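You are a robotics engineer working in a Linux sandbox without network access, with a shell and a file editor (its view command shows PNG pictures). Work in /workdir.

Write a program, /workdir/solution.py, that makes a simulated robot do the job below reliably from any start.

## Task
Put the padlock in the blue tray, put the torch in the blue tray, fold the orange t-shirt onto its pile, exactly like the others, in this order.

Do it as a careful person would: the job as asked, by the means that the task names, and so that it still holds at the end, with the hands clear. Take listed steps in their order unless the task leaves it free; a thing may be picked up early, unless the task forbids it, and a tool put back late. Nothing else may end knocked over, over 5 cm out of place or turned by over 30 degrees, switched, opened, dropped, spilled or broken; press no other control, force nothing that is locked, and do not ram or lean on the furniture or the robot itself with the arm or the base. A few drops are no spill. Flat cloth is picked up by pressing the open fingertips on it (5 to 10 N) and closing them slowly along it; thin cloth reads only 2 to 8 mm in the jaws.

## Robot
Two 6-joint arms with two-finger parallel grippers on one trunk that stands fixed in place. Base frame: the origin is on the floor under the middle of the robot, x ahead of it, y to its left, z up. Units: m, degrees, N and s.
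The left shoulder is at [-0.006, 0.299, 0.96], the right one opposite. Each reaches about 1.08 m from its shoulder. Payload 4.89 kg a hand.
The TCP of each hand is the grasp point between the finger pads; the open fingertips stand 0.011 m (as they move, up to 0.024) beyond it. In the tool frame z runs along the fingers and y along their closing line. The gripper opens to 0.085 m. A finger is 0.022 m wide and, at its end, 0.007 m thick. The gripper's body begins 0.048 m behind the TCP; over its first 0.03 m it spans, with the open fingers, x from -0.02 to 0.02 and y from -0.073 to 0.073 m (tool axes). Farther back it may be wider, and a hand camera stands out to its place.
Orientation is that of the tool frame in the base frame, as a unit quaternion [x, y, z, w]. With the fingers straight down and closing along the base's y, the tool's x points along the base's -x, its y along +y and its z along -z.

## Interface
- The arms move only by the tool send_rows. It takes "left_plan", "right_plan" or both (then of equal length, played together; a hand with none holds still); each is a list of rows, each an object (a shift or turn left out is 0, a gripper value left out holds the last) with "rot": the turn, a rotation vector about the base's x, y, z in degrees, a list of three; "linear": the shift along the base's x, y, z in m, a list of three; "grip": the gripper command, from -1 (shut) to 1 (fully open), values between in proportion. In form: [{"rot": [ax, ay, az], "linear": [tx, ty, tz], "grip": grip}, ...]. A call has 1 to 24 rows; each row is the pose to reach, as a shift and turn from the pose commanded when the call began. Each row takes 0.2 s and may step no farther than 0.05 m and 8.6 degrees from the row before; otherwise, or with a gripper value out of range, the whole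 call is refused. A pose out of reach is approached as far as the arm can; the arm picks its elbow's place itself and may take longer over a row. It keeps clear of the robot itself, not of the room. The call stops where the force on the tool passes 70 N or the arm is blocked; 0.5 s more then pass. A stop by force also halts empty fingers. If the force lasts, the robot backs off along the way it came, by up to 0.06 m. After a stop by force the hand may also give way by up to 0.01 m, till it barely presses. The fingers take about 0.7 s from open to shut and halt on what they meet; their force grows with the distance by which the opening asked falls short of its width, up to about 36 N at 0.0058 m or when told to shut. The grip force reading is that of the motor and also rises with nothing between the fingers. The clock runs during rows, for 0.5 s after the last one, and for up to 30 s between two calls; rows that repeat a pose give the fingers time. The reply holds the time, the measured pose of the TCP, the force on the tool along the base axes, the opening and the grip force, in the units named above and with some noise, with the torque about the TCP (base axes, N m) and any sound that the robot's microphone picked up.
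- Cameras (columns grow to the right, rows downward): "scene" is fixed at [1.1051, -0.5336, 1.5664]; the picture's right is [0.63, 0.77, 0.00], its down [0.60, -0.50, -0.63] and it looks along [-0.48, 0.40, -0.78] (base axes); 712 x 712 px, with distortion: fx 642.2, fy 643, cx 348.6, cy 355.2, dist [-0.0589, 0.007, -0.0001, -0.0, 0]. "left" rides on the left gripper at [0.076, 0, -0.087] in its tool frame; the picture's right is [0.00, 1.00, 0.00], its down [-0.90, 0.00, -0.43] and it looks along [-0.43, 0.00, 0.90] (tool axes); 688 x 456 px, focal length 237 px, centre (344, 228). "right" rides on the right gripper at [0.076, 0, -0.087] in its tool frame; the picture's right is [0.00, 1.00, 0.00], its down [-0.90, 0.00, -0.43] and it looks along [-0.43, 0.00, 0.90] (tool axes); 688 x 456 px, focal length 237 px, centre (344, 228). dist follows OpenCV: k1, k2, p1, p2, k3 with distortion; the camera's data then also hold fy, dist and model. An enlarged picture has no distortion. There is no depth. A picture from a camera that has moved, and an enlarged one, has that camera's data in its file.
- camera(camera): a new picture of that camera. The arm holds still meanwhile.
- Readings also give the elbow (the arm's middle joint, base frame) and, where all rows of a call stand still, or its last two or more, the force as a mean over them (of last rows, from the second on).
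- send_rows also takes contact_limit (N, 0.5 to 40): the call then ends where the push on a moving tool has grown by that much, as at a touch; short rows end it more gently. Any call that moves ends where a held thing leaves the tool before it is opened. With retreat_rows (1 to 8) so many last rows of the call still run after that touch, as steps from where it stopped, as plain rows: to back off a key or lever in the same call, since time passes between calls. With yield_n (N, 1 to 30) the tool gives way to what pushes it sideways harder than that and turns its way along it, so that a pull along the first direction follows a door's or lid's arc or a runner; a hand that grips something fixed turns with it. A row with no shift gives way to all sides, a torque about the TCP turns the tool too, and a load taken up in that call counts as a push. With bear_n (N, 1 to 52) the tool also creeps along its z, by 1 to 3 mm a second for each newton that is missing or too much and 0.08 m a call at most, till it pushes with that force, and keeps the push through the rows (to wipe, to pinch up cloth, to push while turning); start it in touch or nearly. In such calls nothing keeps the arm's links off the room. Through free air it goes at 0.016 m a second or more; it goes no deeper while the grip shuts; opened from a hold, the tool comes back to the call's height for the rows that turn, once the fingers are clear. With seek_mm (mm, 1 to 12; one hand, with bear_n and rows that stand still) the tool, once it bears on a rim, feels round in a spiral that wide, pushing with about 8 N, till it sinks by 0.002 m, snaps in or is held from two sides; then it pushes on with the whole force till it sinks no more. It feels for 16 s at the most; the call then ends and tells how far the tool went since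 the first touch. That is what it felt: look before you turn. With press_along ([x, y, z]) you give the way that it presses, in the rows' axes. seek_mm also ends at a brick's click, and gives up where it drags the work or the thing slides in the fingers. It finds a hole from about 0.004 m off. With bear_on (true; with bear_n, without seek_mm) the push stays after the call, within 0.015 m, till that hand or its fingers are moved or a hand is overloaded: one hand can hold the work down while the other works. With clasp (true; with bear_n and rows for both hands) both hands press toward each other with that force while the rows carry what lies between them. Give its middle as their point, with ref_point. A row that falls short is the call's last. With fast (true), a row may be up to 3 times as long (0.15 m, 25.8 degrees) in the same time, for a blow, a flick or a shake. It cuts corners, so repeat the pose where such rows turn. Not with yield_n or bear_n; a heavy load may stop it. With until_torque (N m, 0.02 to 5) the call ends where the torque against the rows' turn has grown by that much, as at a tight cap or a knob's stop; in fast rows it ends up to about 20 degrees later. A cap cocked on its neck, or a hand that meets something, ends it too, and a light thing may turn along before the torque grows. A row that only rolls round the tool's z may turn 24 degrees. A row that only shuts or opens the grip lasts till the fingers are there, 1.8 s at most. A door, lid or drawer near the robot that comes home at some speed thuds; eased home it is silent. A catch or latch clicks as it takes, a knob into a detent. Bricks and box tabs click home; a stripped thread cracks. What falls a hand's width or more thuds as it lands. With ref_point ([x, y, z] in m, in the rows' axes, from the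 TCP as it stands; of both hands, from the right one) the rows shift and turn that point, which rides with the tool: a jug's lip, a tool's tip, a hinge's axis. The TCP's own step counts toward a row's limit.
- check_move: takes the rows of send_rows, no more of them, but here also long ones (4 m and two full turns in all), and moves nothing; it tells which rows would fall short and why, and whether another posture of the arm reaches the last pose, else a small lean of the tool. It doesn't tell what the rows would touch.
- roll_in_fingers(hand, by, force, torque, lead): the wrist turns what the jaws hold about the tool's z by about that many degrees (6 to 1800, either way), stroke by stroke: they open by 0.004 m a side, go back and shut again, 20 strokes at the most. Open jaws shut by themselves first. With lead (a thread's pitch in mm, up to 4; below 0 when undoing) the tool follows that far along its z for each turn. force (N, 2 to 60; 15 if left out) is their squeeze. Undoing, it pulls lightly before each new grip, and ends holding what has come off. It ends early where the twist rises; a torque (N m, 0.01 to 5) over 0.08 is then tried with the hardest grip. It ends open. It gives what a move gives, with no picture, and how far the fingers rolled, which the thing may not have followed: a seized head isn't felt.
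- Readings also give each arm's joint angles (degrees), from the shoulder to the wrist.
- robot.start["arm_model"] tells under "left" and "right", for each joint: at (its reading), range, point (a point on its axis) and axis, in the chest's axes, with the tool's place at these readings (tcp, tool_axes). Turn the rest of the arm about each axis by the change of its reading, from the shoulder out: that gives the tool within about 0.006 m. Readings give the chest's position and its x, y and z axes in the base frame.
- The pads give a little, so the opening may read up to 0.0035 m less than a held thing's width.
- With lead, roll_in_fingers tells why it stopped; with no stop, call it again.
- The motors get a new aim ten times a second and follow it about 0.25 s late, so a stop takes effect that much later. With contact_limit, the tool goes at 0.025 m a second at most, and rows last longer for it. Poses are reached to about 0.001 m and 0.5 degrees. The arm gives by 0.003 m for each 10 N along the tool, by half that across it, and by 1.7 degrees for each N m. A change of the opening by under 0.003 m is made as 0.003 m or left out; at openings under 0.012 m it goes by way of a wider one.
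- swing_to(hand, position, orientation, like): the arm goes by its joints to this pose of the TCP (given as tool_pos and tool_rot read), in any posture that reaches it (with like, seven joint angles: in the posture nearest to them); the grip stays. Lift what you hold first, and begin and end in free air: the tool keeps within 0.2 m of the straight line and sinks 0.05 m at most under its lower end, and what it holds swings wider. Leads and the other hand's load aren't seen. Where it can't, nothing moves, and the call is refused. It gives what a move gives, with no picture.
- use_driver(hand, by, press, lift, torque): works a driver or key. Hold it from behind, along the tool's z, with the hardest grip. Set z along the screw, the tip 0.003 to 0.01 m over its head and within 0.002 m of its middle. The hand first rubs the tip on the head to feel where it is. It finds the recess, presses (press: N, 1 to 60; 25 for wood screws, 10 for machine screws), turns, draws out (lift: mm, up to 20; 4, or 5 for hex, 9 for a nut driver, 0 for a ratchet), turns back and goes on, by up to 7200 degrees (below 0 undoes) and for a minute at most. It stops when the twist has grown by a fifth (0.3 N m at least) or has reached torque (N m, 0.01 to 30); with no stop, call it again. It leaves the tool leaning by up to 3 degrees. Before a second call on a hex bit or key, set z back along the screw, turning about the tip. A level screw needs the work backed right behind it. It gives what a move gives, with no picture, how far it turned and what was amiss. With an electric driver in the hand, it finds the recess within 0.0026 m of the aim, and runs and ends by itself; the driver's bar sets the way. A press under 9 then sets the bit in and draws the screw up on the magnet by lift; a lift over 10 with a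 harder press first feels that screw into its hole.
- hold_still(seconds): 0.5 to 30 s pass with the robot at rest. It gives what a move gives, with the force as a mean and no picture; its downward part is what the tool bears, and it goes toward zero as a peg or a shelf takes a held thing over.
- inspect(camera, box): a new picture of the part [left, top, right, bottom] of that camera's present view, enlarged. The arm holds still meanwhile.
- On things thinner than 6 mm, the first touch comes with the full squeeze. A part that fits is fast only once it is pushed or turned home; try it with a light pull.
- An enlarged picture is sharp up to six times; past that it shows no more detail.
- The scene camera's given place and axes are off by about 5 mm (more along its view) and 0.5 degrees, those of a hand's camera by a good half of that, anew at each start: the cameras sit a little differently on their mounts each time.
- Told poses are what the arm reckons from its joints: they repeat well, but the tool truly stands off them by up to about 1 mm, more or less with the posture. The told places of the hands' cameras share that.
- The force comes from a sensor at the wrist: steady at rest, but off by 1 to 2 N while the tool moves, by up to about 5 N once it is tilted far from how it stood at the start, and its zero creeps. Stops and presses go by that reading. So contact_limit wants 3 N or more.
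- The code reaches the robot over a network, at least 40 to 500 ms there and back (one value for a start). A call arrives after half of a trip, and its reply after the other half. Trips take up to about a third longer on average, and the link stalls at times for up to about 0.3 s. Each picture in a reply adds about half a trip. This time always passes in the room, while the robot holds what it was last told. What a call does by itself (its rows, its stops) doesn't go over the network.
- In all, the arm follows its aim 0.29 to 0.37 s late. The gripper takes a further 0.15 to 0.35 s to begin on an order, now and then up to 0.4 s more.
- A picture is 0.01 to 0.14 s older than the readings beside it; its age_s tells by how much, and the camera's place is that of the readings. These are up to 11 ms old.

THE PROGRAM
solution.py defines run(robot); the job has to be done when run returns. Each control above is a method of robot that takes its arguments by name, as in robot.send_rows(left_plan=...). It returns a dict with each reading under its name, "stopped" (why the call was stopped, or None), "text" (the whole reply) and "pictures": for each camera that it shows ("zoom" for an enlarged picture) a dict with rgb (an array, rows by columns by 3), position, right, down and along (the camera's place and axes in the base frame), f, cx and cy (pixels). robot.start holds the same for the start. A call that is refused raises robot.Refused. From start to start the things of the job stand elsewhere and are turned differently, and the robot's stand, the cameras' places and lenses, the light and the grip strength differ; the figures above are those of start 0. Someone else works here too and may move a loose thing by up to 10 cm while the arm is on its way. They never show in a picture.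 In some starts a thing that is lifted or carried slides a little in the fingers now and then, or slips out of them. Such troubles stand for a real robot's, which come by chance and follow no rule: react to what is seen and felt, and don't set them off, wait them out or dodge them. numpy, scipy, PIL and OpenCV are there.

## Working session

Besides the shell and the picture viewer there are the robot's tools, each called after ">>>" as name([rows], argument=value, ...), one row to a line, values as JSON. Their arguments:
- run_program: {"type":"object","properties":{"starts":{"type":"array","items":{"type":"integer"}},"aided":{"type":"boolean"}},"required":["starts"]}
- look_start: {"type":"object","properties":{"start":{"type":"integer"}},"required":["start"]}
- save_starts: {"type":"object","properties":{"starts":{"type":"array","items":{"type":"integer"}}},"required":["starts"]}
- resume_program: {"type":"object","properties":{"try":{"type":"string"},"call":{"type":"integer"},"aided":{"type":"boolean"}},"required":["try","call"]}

Start 0 reads:
time_s: 0.0
left_tool_pos: [0.4718, 0.0399, 1.1021]
left_tool_rot: [0.001, 1.0, 0.0, 0.0]
left_contact_force: [0.0, 0.0, 0.0]
left_torque: [0.0, 0.0, 0.0]
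left_gripper_width: 0.0853
left_grasp_force: 0.1
left_joint angles: [28.9, 7.3, 0.0, 88.2, 95.5, 90.0, 28.8]
left_elbow: [0.1039, 0.388, 1.3821]
right_tool_pos: [0.4985, -0.3828, 1.0851]
right_tool_rot: [0.001, 1.0, -0.001, 0.0]
right_contact_force: [0.0, 0.0, 0.0]
right_torque: [0.0, 0.0, 0.0]
right_gripper_width: 0.0853
right_grasp_force: 0.2
right_joint angles: [-12.8, -9.4, 0.0, 107.0, 97.7, 90.1, -12.7]
right_elbow: [-0.0061, -0.398, 1.3789]
chest position: [-0.0001, -0.0001, 0.96]
chest axes: [[1.0, -0.0002, 0.0], [0.0002, 1.0, 0.0], [0.0, 0.0, 1.0]]
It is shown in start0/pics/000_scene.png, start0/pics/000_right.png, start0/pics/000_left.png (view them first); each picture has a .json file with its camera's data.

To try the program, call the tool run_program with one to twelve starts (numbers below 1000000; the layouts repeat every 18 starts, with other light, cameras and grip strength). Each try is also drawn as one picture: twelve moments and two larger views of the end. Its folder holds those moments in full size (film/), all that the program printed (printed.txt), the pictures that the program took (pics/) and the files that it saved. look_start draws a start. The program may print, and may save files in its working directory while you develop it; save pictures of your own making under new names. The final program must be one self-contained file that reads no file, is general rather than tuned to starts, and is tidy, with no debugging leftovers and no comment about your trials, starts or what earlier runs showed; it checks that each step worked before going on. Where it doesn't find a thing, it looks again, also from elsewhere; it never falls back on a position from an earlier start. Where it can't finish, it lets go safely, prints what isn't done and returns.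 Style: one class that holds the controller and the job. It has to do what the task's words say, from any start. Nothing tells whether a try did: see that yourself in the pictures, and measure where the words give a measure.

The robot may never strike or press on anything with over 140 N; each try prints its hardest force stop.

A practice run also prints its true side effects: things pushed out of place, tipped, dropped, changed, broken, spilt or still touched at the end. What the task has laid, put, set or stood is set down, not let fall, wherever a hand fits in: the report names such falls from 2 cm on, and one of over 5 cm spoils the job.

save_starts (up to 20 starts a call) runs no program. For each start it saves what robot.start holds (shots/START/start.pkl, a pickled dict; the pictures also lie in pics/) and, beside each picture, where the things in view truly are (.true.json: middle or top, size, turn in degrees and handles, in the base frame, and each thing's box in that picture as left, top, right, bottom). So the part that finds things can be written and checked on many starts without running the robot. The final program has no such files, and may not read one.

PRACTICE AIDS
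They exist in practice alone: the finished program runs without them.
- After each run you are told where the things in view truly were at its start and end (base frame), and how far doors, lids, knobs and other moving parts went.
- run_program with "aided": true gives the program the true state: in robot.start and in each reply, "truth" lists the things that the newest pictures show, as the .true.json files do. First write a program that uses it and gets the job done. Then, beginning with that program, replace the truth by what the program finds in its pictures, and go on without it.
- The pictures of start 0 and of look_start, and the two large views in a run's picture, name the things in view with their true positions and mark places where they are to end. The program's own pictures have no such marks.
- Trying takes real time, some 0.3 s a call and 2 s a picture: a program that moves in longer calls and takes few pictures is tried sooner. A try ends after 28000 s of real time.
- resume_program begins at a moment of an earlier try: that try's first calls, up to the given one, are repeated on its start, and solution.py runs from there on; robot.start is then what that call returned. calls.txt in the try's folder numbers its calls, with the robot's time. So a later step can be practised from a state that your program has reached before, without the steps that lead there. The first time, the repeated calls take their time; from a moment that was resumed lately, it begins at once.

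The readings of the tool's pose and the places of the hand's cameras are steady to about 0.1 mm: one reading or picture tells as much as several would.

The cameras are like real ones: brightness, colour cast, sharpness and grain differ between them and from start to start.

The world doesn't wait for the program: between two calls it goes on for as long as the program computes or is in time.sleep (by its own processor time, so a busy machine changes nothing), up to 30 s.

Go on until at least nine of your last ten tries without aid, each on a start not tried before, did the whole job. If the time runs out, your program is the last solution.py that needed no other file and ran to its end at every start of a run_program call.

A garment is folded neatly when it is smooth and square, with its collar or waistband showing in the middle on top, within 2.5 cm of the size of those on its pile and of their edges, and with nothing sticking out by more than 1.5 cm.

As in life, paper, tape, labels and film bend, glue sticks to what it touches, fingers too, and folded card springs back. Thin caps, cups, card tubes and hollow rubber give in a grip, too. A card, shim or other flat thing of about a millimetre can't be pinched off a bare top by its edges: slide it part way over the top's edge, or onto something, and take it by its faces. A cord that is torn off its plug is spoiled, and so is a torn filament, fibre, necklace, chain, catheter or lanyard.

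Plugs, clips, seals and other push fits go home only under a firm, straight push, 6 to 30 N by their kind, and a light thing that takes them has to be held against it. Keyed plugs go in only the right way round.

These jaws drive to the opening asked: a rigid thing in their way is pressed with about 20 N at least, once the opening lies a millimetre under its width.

```bash
cd /workdir; ls -laR . | head -50; cat start0/pics/*.json; nproc; free -g; python3 -c "import cv2, scipy, numpy; print(cv2.__version__, scipy.__version__, numpy.__version__)"; python3 --version; pip list 2>/dev/null
```

```text
.:
total 16
drwxr-xr-x  4 agent agent 4096 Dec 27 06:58 .
drwxr-xr-x 22 root  root  4096 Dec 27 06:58 ..
drwxr-xr-x  2 agent agent 4096 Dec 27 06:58 pics
drwxr-xr-x  3 agent agent 4096 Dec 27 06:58 start0

./pics:
total 8
drwxr-xr-x 2 agent agent 4096 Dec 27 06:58 .
drwxr-xr-x 4 agent agent 4096 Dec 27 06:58 ..

./start0:
total 12
drwxr-xr-x 3 agent agent 4096 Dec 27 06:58 .
drwxr-xr-x 4 agent agent 4096 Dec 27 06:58 ..
drwxr-xr-x 2 agent agent 4096 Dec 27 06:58 pics

./start0/pics:
total 1304
drwxr-xr-x 2 agent agent   4096 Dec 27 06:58 .
drwxr-xr-x 3 agent agent   4096 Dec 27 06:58 ..
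-rw-r--r-- 1 agent agent    197 Jan  1  1970 000_left.json
-rw-r--r-- 1 agent agent 322888 Jan  1  1970 000_left.png
-rw-r--r-- 1 agent agent    198 Jan  1  1970 000_right.json
-rw-r--r-- 1 agent agent 379304 Jan  1  1970 000_right.png
-rw-r--r-- 1 agent agent    273 Jan  1  1970 000_scene.json
-rw-r--r-- 1 agent agent 610044 Jan  1  1970 000_scene.png
{"position": [0.3962, 0.0391, 1.1887], "right": [0.0024, 1.0, -0.0008], "down": [0.9024, -0.0018, 0.4308], "along": [0.4308, -0.0017, -0.9024], "f": 237.2, "cx": 344.0, "cy": 228.0, "age_s": 0.054}{"position": [0.4222, -0.3823, 1.1715], "right": [0.0021, 1.0, -0.0028], "down": [0.9027, -0.0007, 0.4304], "along": [0.4304, -0.0034, -0.9027], "f": 237.2, "cx": 344.0, "cy": 228.0, "age_s": 0.046}{"position": [1.1051, -0.5336, 1.5664], "right": [0.6344, 0.773, 0.0], "down": [0.6033, -0.4951, -0.6252], "along": [-0.4833, 0.3966, -0.7805], "f": 642.2, "cx": 348.6, "cy": 355.2, "fy": 643.0, "dist": [-0.0589, 0.007, -0.0001, -0.0, 0], "model": "radial", "age_s": 0.072}2
               total        used        free      shared  buff/cache   available
Mem:               3           0           3           0           0           3
Swap:              0           0           0
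4.12.0 1.16.1 2.3.5
Python 3.13.15
```

View /workdir/start0/pics/000_scene.png

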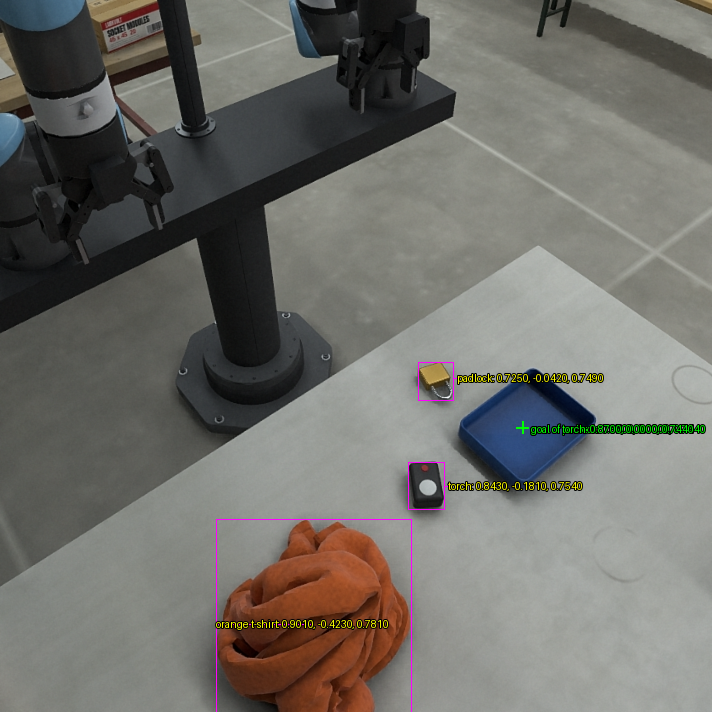

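View /workdir/start0/pics/000_right.png

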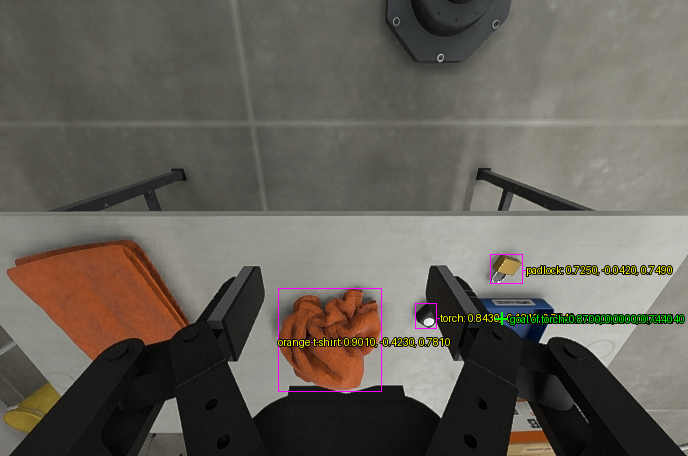

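View /workdir/start0/pics/000_left.png

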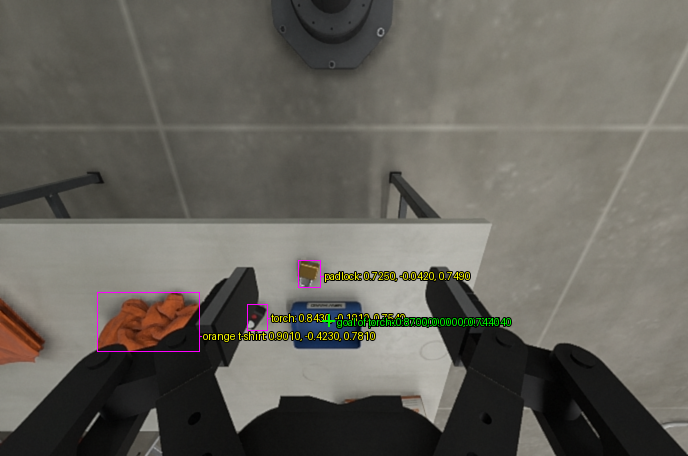

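>>> save_starts(starts=[0,1,2,3,4,5,6,7,8,9,10,11,12,13,14,15,16,17])

```text
shots/0: start.pkl, pics/000_scene.true.json, pics/000_right.true.json, pics/000_left.true.json
shots/1: start.pkl, pics/000_scene.true.json, pics/000_right.true.json, pics/000_left.true.json
shots/2: start.pkl, pics/000_scene.true.json, pics/000_right.true.json, pics/000_left.true.json
shots/3: start.pkl, pics/000_scene.true.json, pics/000_right.true.json, pics/000_left.true.json
shots/4: start.pkl, pics/000_scene.true.json, pics/000_right.true.json, pics/000_left.true.json
shots/5: start.pkl, pics/000_scene.true.json, pics/000_right.true.json, pics/000_left.true.json
shots/6: start.pkl, pics/000_scene.true.json, pics/000_right.true.json, pics/000_left.true.json
shots/7: start.pkl, pics/000_scene.true.json, pics/000_right.true.json, pics/000_left.true.json
shots/8: start.pkl, pics/000_scene.true.json, pics/000_right.true.json, pics/000_left.true.json
shots/9: start.pkl, pics/000_scene.true.json, pics/000_right.true.json, pics/000_left.true.json
shots/10: start.pkl, pics/000_scene.true.json, pics/000_right.true.json, pics/000_left.true.json
shots/11: start.pkl, pics/000_scene.true.json, pics/000_right.true.json, pics/000_left.true.json
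shots/12: start.pkl, pics/000_scene.true.json, pics/000_right.true.json, pics/000_left.true.json
shots/13: start.pkl, pics/000_scene.true.json, pics/000_right.true.json, pics/000_left.true.json
shots/14: start.pkl, pics/000_scene.true.json, pics/000_right.true.json, pics/000_left.true.json
shots/15: start.pkl, pics/000_scene.true.json, pics/000_right.true.json, pics/000_left.true.json
shots/16: start.pkl, pics/000_scene.true.json, pics/000_right.true.json, pics/000_left.true.json
shots/17: start.pkl, pics/000_scene.true.json, pics/000_right.true.json, pics/000_left.true.json
```

```bash
cd /workdir; ls -R shots/0; cat shots/0/pics/*.true.json; python3 -c "
import pickle
d=pickle.load(open('shots/0/start.pkl','rb'))
for k,v in d.items():
    if k=='pictures':
        for c,p in v.items(): print(c,{a:(b if a!='rgb' else b.shape) for a,b in p.items()})
    else: print(k,repr(v))
"
```

```text
shots/0:
pics
start.pkl

shots/0/pics:
000_left.json
000_left.png
000_left.true.json
000_right.json
000_right.png
000_right.true.json
000_scene.json
000_scene.png
000_scene.true.json
{"time_s": 0.0, "things": [{"name": "padlock", "centre": [0.725, -0.042, 0.749], "size": [0.042, 0.069, 0.019], "yaw": -107.0, "tilt": 0, "foot_top_z": [0.74, 0.759], "box": [298, 260, 320, 287]}, {"name": "blue tray inside", "top": [0.87, 0.0, 0.744], "size": [0.16, 0.12], "yaw": -90.0}, {"name": "torch", "centre": [0.843, -0.181, 0.754], "size": [0.042, 0.062, 0.028], "yaw": -125.0, "tilt": 0, "foot_top_z": [0.74, 0.768], "box": [247, 304, 267, 330]}, {"name": "orange t-shirt", "centre": [0.901, -0.423, 0.781], "corners": [[1.036, -0.464, 0.742], [0.952, -0.314, 0.751], [0.779, -0.343, 0.752], [0.856, -0.527, 0.769]], "top_z": 0.881, "own_corners": [[0.783, -0.343, 0.742], [0.907, -0.405, 0.741], [0.797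, -0.472, 0.743], [0.857, -0.328, 0.741]], "lies_open": 0.13, "neck": [1.033, -0.471, 0.749], "box": [97, 292, 199, 351]}]}{"time_s": 0.0, "things": [{"name": "padlock", "centre": [0.725, -0.042, 0.749], "size": [0.042, 0.069, 0.019], "yaw": -107.0, "tilt": 0, "foot_top_z": [0.74, 0.759], "box": [490, 254, 522, 283]}, {"name": "blue tray inside", "top": [0.87, 0.0, 0.744], "size": [0.16, 0.12], "yaw": -90.0}, {"name": "torch", "centre": [0.843, -0.181, 0.754], "size": [0.042, 0.062, 0.028], "yaw": -125.0, "tilt": 0, "foot_top_z": [0.74, 0.768], "box": [415, 303, 436, 328]}, {"name": "orange t-shirt", "centre": [0.901, -0.423, 0.781], "corners": [[1.036, -0.464, 0.742], [0.952, -0.314, 0.751], [0.779, -0.343, 0.752], [0.856, -0.527, 0.769]], "top_z": 0.881, "own_corners": [[0.783, -0.343, 0.742], [0.907, -0.405, 0.741], [0.797, -0.472, 0.743], [0.857, -0.328, 0.741]], "lies_open": 0.13, "neck": [1.033, -0.471, 0.749], "box": [278, 288, 381, 391]}]}{"time_s": 0.0, "things": [{"name": "padlock", "centre": [0.725, -0.042, 0.749], "size": [0.042, 0.069, 0.019], "yaw": -107.0, "tilt": 0, "foot_top_z": [0.74, 0.759], "box": [418, 362, 453, 400]}, {"name": "blue tray inside", "top": [0.87, 0.0, 0.744], "size": [0.16, 0.12], "yaw": -90.0}, {"name": "torch", "centre": [0.843, -0.181, 0.754], "size": [0.042, 0.062, 0.028], "yaw": -125.0, "tilt": 0, "foot_top_z": [0.74, 0.768], "box": [408, 462, 444, 509]}, {"name": "orange t-shirt", "centre": [0.901, -0.423, 0.781], "corners": [[1.036, -0.464, 0.742], [0.952, -0.314, 0.751], [0.779, -0.343, 0.752], [0.856, -0.527, 0.769]], "top_z": 0.881, "own_corners": [[0.783, -0.343, 0.742], [0.907, -0.405, 0.741], [0.797, -0.472, 0.743], [0.857, -0.328, 0.741]], "lies_open": 0.13, "neck": [1.033, -0.471, 0.749], "box": [216, 519, 411, 726]}]}stopped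 None
text 'time_s: 0.0\nleft_tool_pos: [0.4718, 0.0399, 1.1021]\nleft_tool_rot: [0.001, 1.0, 0.0, 0.0]\nleft_contact_force: [0.0, 0.0, 0.0]\nleft_torque: [0.0, 0.0, 0.0]\nleft_gripper_width: 0.0853\nleft_grasp_force: 0.1\nleft_joint angles: [28.9, 7.3, 0.0, 88.2, 95.5, 90.0, 28.8]\nleft_elbow: [0.1039, 0.388, 1.3821]\nright_tool_pos: [0.4985, -0.3828, 1.0851]\nright_tool_rot: [0.001, 1.0, -0.001, 0.0]\nright_contact_force: [0.0, 0.0, 0.0]\nright_torque: [0.0, 0.0, 0.0]\nright_gripper_width: 0.0853\nright_grasp_force: 0.2\nright_joint angles: [-12.8, -9.4, 0.0, 107.0, 97.7, 90.1, -12.7]\nright_elbow: [-0.0061, -0.398, 1.3789]\nchest position: [-0.0001, -0.0001, 0.96]\nchest axes: [[1.0, -0.0002, 0.0], [0.0002, 1.0, 0.0], [0.0, 0.0, 1.0]]'
time_s 0.0
left_tool_pos [0.4718, 0.0399, 1.1021]
left_tool_rot [0.001, 1.0, 0.0, 0.0]
left_contact_force [0.0, 0.0, 0.0]
left_torque [0.0, 0.0, 0.0]
left_gripper_width 0.0853
left_grasp_force 0.1
left_joint angles [28.9, 7.3, 0.0, 88.2, 95.5, 90.0, 28.8]
left_elbow [0.1039, 0.388, 1.3821]
right_tool_pos [0.4985, -0.3828, 1.0851]
right_tool_rot [0.001, 1.0, -0.001, 0.0]
right_contact_force [0.0, 0.0, 0.0]
right_torque [0.0, 0.0, 0.0]
right_gripper_width 0.0853
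right_grasp_force 0.2
right_joint angles [-12.8, -9.4, 0.0, 107.0, 97.7, 90.1, -12.7]
right_elbow [-0.0061, -0.398, 1.3789]
chest position [-0.0001, -0.0001, 0.96]
chest axes [[1.0, -0.0002, 0.0], [0.0002, 1.0, 0.0], [0.0, 0.0, 1.0]]
scene {'position': array([ 1.1051, -0.5336,  1.5664]), 'right': array([0.6344, 0.773 , 0.    ]), 'down': array([ 0.6033, -0.4951, -0.6252]), 'along': array([-0.4833,  0.3966, -0.7805]), 'f': 642.2, 'cx': 348.6, 'cy': 355.2, 'fy': 643.0, 'dist': array([-0.0589,  0.007 , -0.0001, -0.    ,  0.    ]), 'model': 'radial', 'age_s': 0.072, 'rgb': (712, 712, 3)}
right {'position': array([ 0.4222, -0.3823,  1.1715]), 'right': array([ 0.0021,  1.    , -0.0028]), 'down': array([ 9.027e-01, -7.000e-04,  4.304e-01]), 'along': array([ 0.4304, -0.0034, -0.9027]), 'f': 237.2, 'cx': 344.0, 'cy': 228.0, 'age_s': 0.046, 'rgb': (456, 688, 3)}
left {'position': array([0.3962, 0.0391, 1.1887]), 'right': array([ 2.4e-03,  1.0e+00, -8.0e-04]), 'down': array([ 0.9024, -0.0018,  0.4308]), 'along': array([ 0.4308, -0.0017, -0.9024]), 'f': 237.2, 'cx': 344.0, 'cy': 228.0, 'age_s': 0.054, 'rgb': (456, 688, 3)}
arm_model {'left': {'at': [28.85, 7.29, 0.0, 88.2, 95.51, 89.96, 28.8], 'range': [[-170.0, 170.0], [-95.0, 112.0], [0.0, 0.0], [2.0, 164.0], [-66.0, 273.0], [-170.0, 170.0], [-175.0, 175.0]], 'point': [[0.06, 0.42, 0.0], [-0.0066, 0.2991, 0.0], [-0.0066, 0.2991, 0.0], [0.1038, 0.3879, 0.4216], [0.4456, 0.1996, 0.3841], [0.3843, 0.0883, 0.3841], [0.4719, 0.04, 0.2842]], 'axis': [[0.0, 0.0, -1.0], [0.4825, 0.8759, 0.0], [0.0, 0.0, 0.0], [0.4825, 0.8759, 0.0], [-0.4825, -0.8759, 0.0], [0.8759, -0.4825, 0.0005], [-0.0001, 0.0008, 1.0]], 'slides': [False, False, False, False, False, False, False], 'tcp': [0.4719, 0.0399, 0.1421], 'tool_axes': [[-1.0, 0.0008, -0.0001], [0.0008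, 1.0, -0.0008], [0.0001, -0.0008, -1.0]]}, 'right': {'at': [-12.79, -9.37, 0.0, 107.02, 97.67, 90.14, -12.75], 'range': [[-170.0, 170.0], [-95.0, 112.0], [0.0, 0.0], [2.0, 164.0], [-66.0, 273.0], [-170.0, 170.0], [-175.0, 175.0]], 'point': [[0.06, -0.42, 0.0], [0.0906, -0.2854, 0.0], [0.0906, -0.2854, 0.0], [-0.0059, -0.3979, 0.4193], [0.3729, -0.4839, 0.3671], [0.4011, -0.36, 0.3671], [0.4986, -0.3824, 0.2672]], 'axis': [[0.0, 0.0, 1.0], [0.2214, 0.9752, 0.0], [0.0, 0.0, 0.0], [0.2214, 0.9752, 0.0], [-0.2214, -0.9752, 0.0], [-0.9752, 0.2214, -0.0004], [-0.0002, -0.0025, -1.0]], 'slides': [False, False, False, False, False, False, False], 'tcp': [0.4985, -0.3828, 0.1251], 'tool_axes': [[-1.0, 0.0008, 0.0002], [0.0008, 1.0, -0.0025], [-0.0002, -0.0025, -1.0]]}}
```

```bash
cd /workdir; mkdir -p view; cat > mont.py <<'E'
import pickle, numpy as np, cv2
from PIL import Image
def load(s): return pickle.load(open(f'shots/{s}/start.pkl','rb'))
for g in range(3):
    ims=[]
    for s in range(6*g,6*g+6):
        d=load(s); im=d['pictures']['scene']['rgb'].copy()
        im=cv2.resize(im,(660,660))
        cv2.putText(im,str(s),(10,30),0,1,(255,255,0),2); ims.append(im)
    Image.fromarray(np.vstack([np.hstack(ims[:3]),np.hstack(ims[3:])])).save(f'view/scene{g}.png')
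E
python3 mont.py; python3 -c "
import json
for s in range(18):
    T={}
    for c in ['scene','left','right']:
        t=json.load(open(f'/workdir/shots/{s}/pics/000_{c}.true.json'))
        print(s,c,t if s==1 else '')
        break
"
```

```text
0 scene 
1 scene {'time_s': 0.0, 'things': [{'name': 'padlock', 'centre': [0.566, 0.148, 0.749], 'size': [0.042, 0.069, 0.019], 'yaw': -159.0, 'tilt': 0, 'foot_top_z': [0.74, 0.759], 'box': [386, 393, 433, 423]}, {'name': 'blue tray inside', 'top': [0.77, 0.3, 0.744], 'size': [0.16, 0.12], 'yaw': -90.0}, {'name': 'torch', 'centre': [0.607, 0.275, 0.754], 'size': [0.042, 0.062, 0.028], 'yaw': 115.0, 'tilt': 0, 'foot_top_z': [0.74, 0.768], 'box': [460, 437, 494, 484]}, {'name': 'orange t-shirt', 'centre': [0.8, -0.106, 0.781], 'corners': [[0.93, -0.16, 0.742], [0.861, -0.002, 0.751], [0.686, -0.014, 0.752], [0.745, -0.205, 0.769]], 'top_z': 0.881, 'own_corners': [[0.691, -0.014, 0.742], [0.807, -0.089, 0.741], [0.692, -0.145, 0.743], [0.765, -0.006, 0.741]], 'lies_open': 0.13, 'neck': [0.927, -0.166, 0.749], 'box': [66, 353, 274, 508]}, {'name': 'blue tray', 'centre': [0.77, 0.3, 0.757], 'size': [0.17, 0.13, 0.035], 'yaw': -90.0, 'tilt': 0, 'foot_top_z': [0.74, 0.775], 'box': [351, 484, 526, 646]}]}
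2 scene 
3 scene 
4 scene 
5 scene 
6 scene 
7 scene 
8 scene 
9 scene 
10 scene 
11 scene 
12 scene 
13 scene 
14 scene 
15 scene 
16 scene 
17 scene 
```

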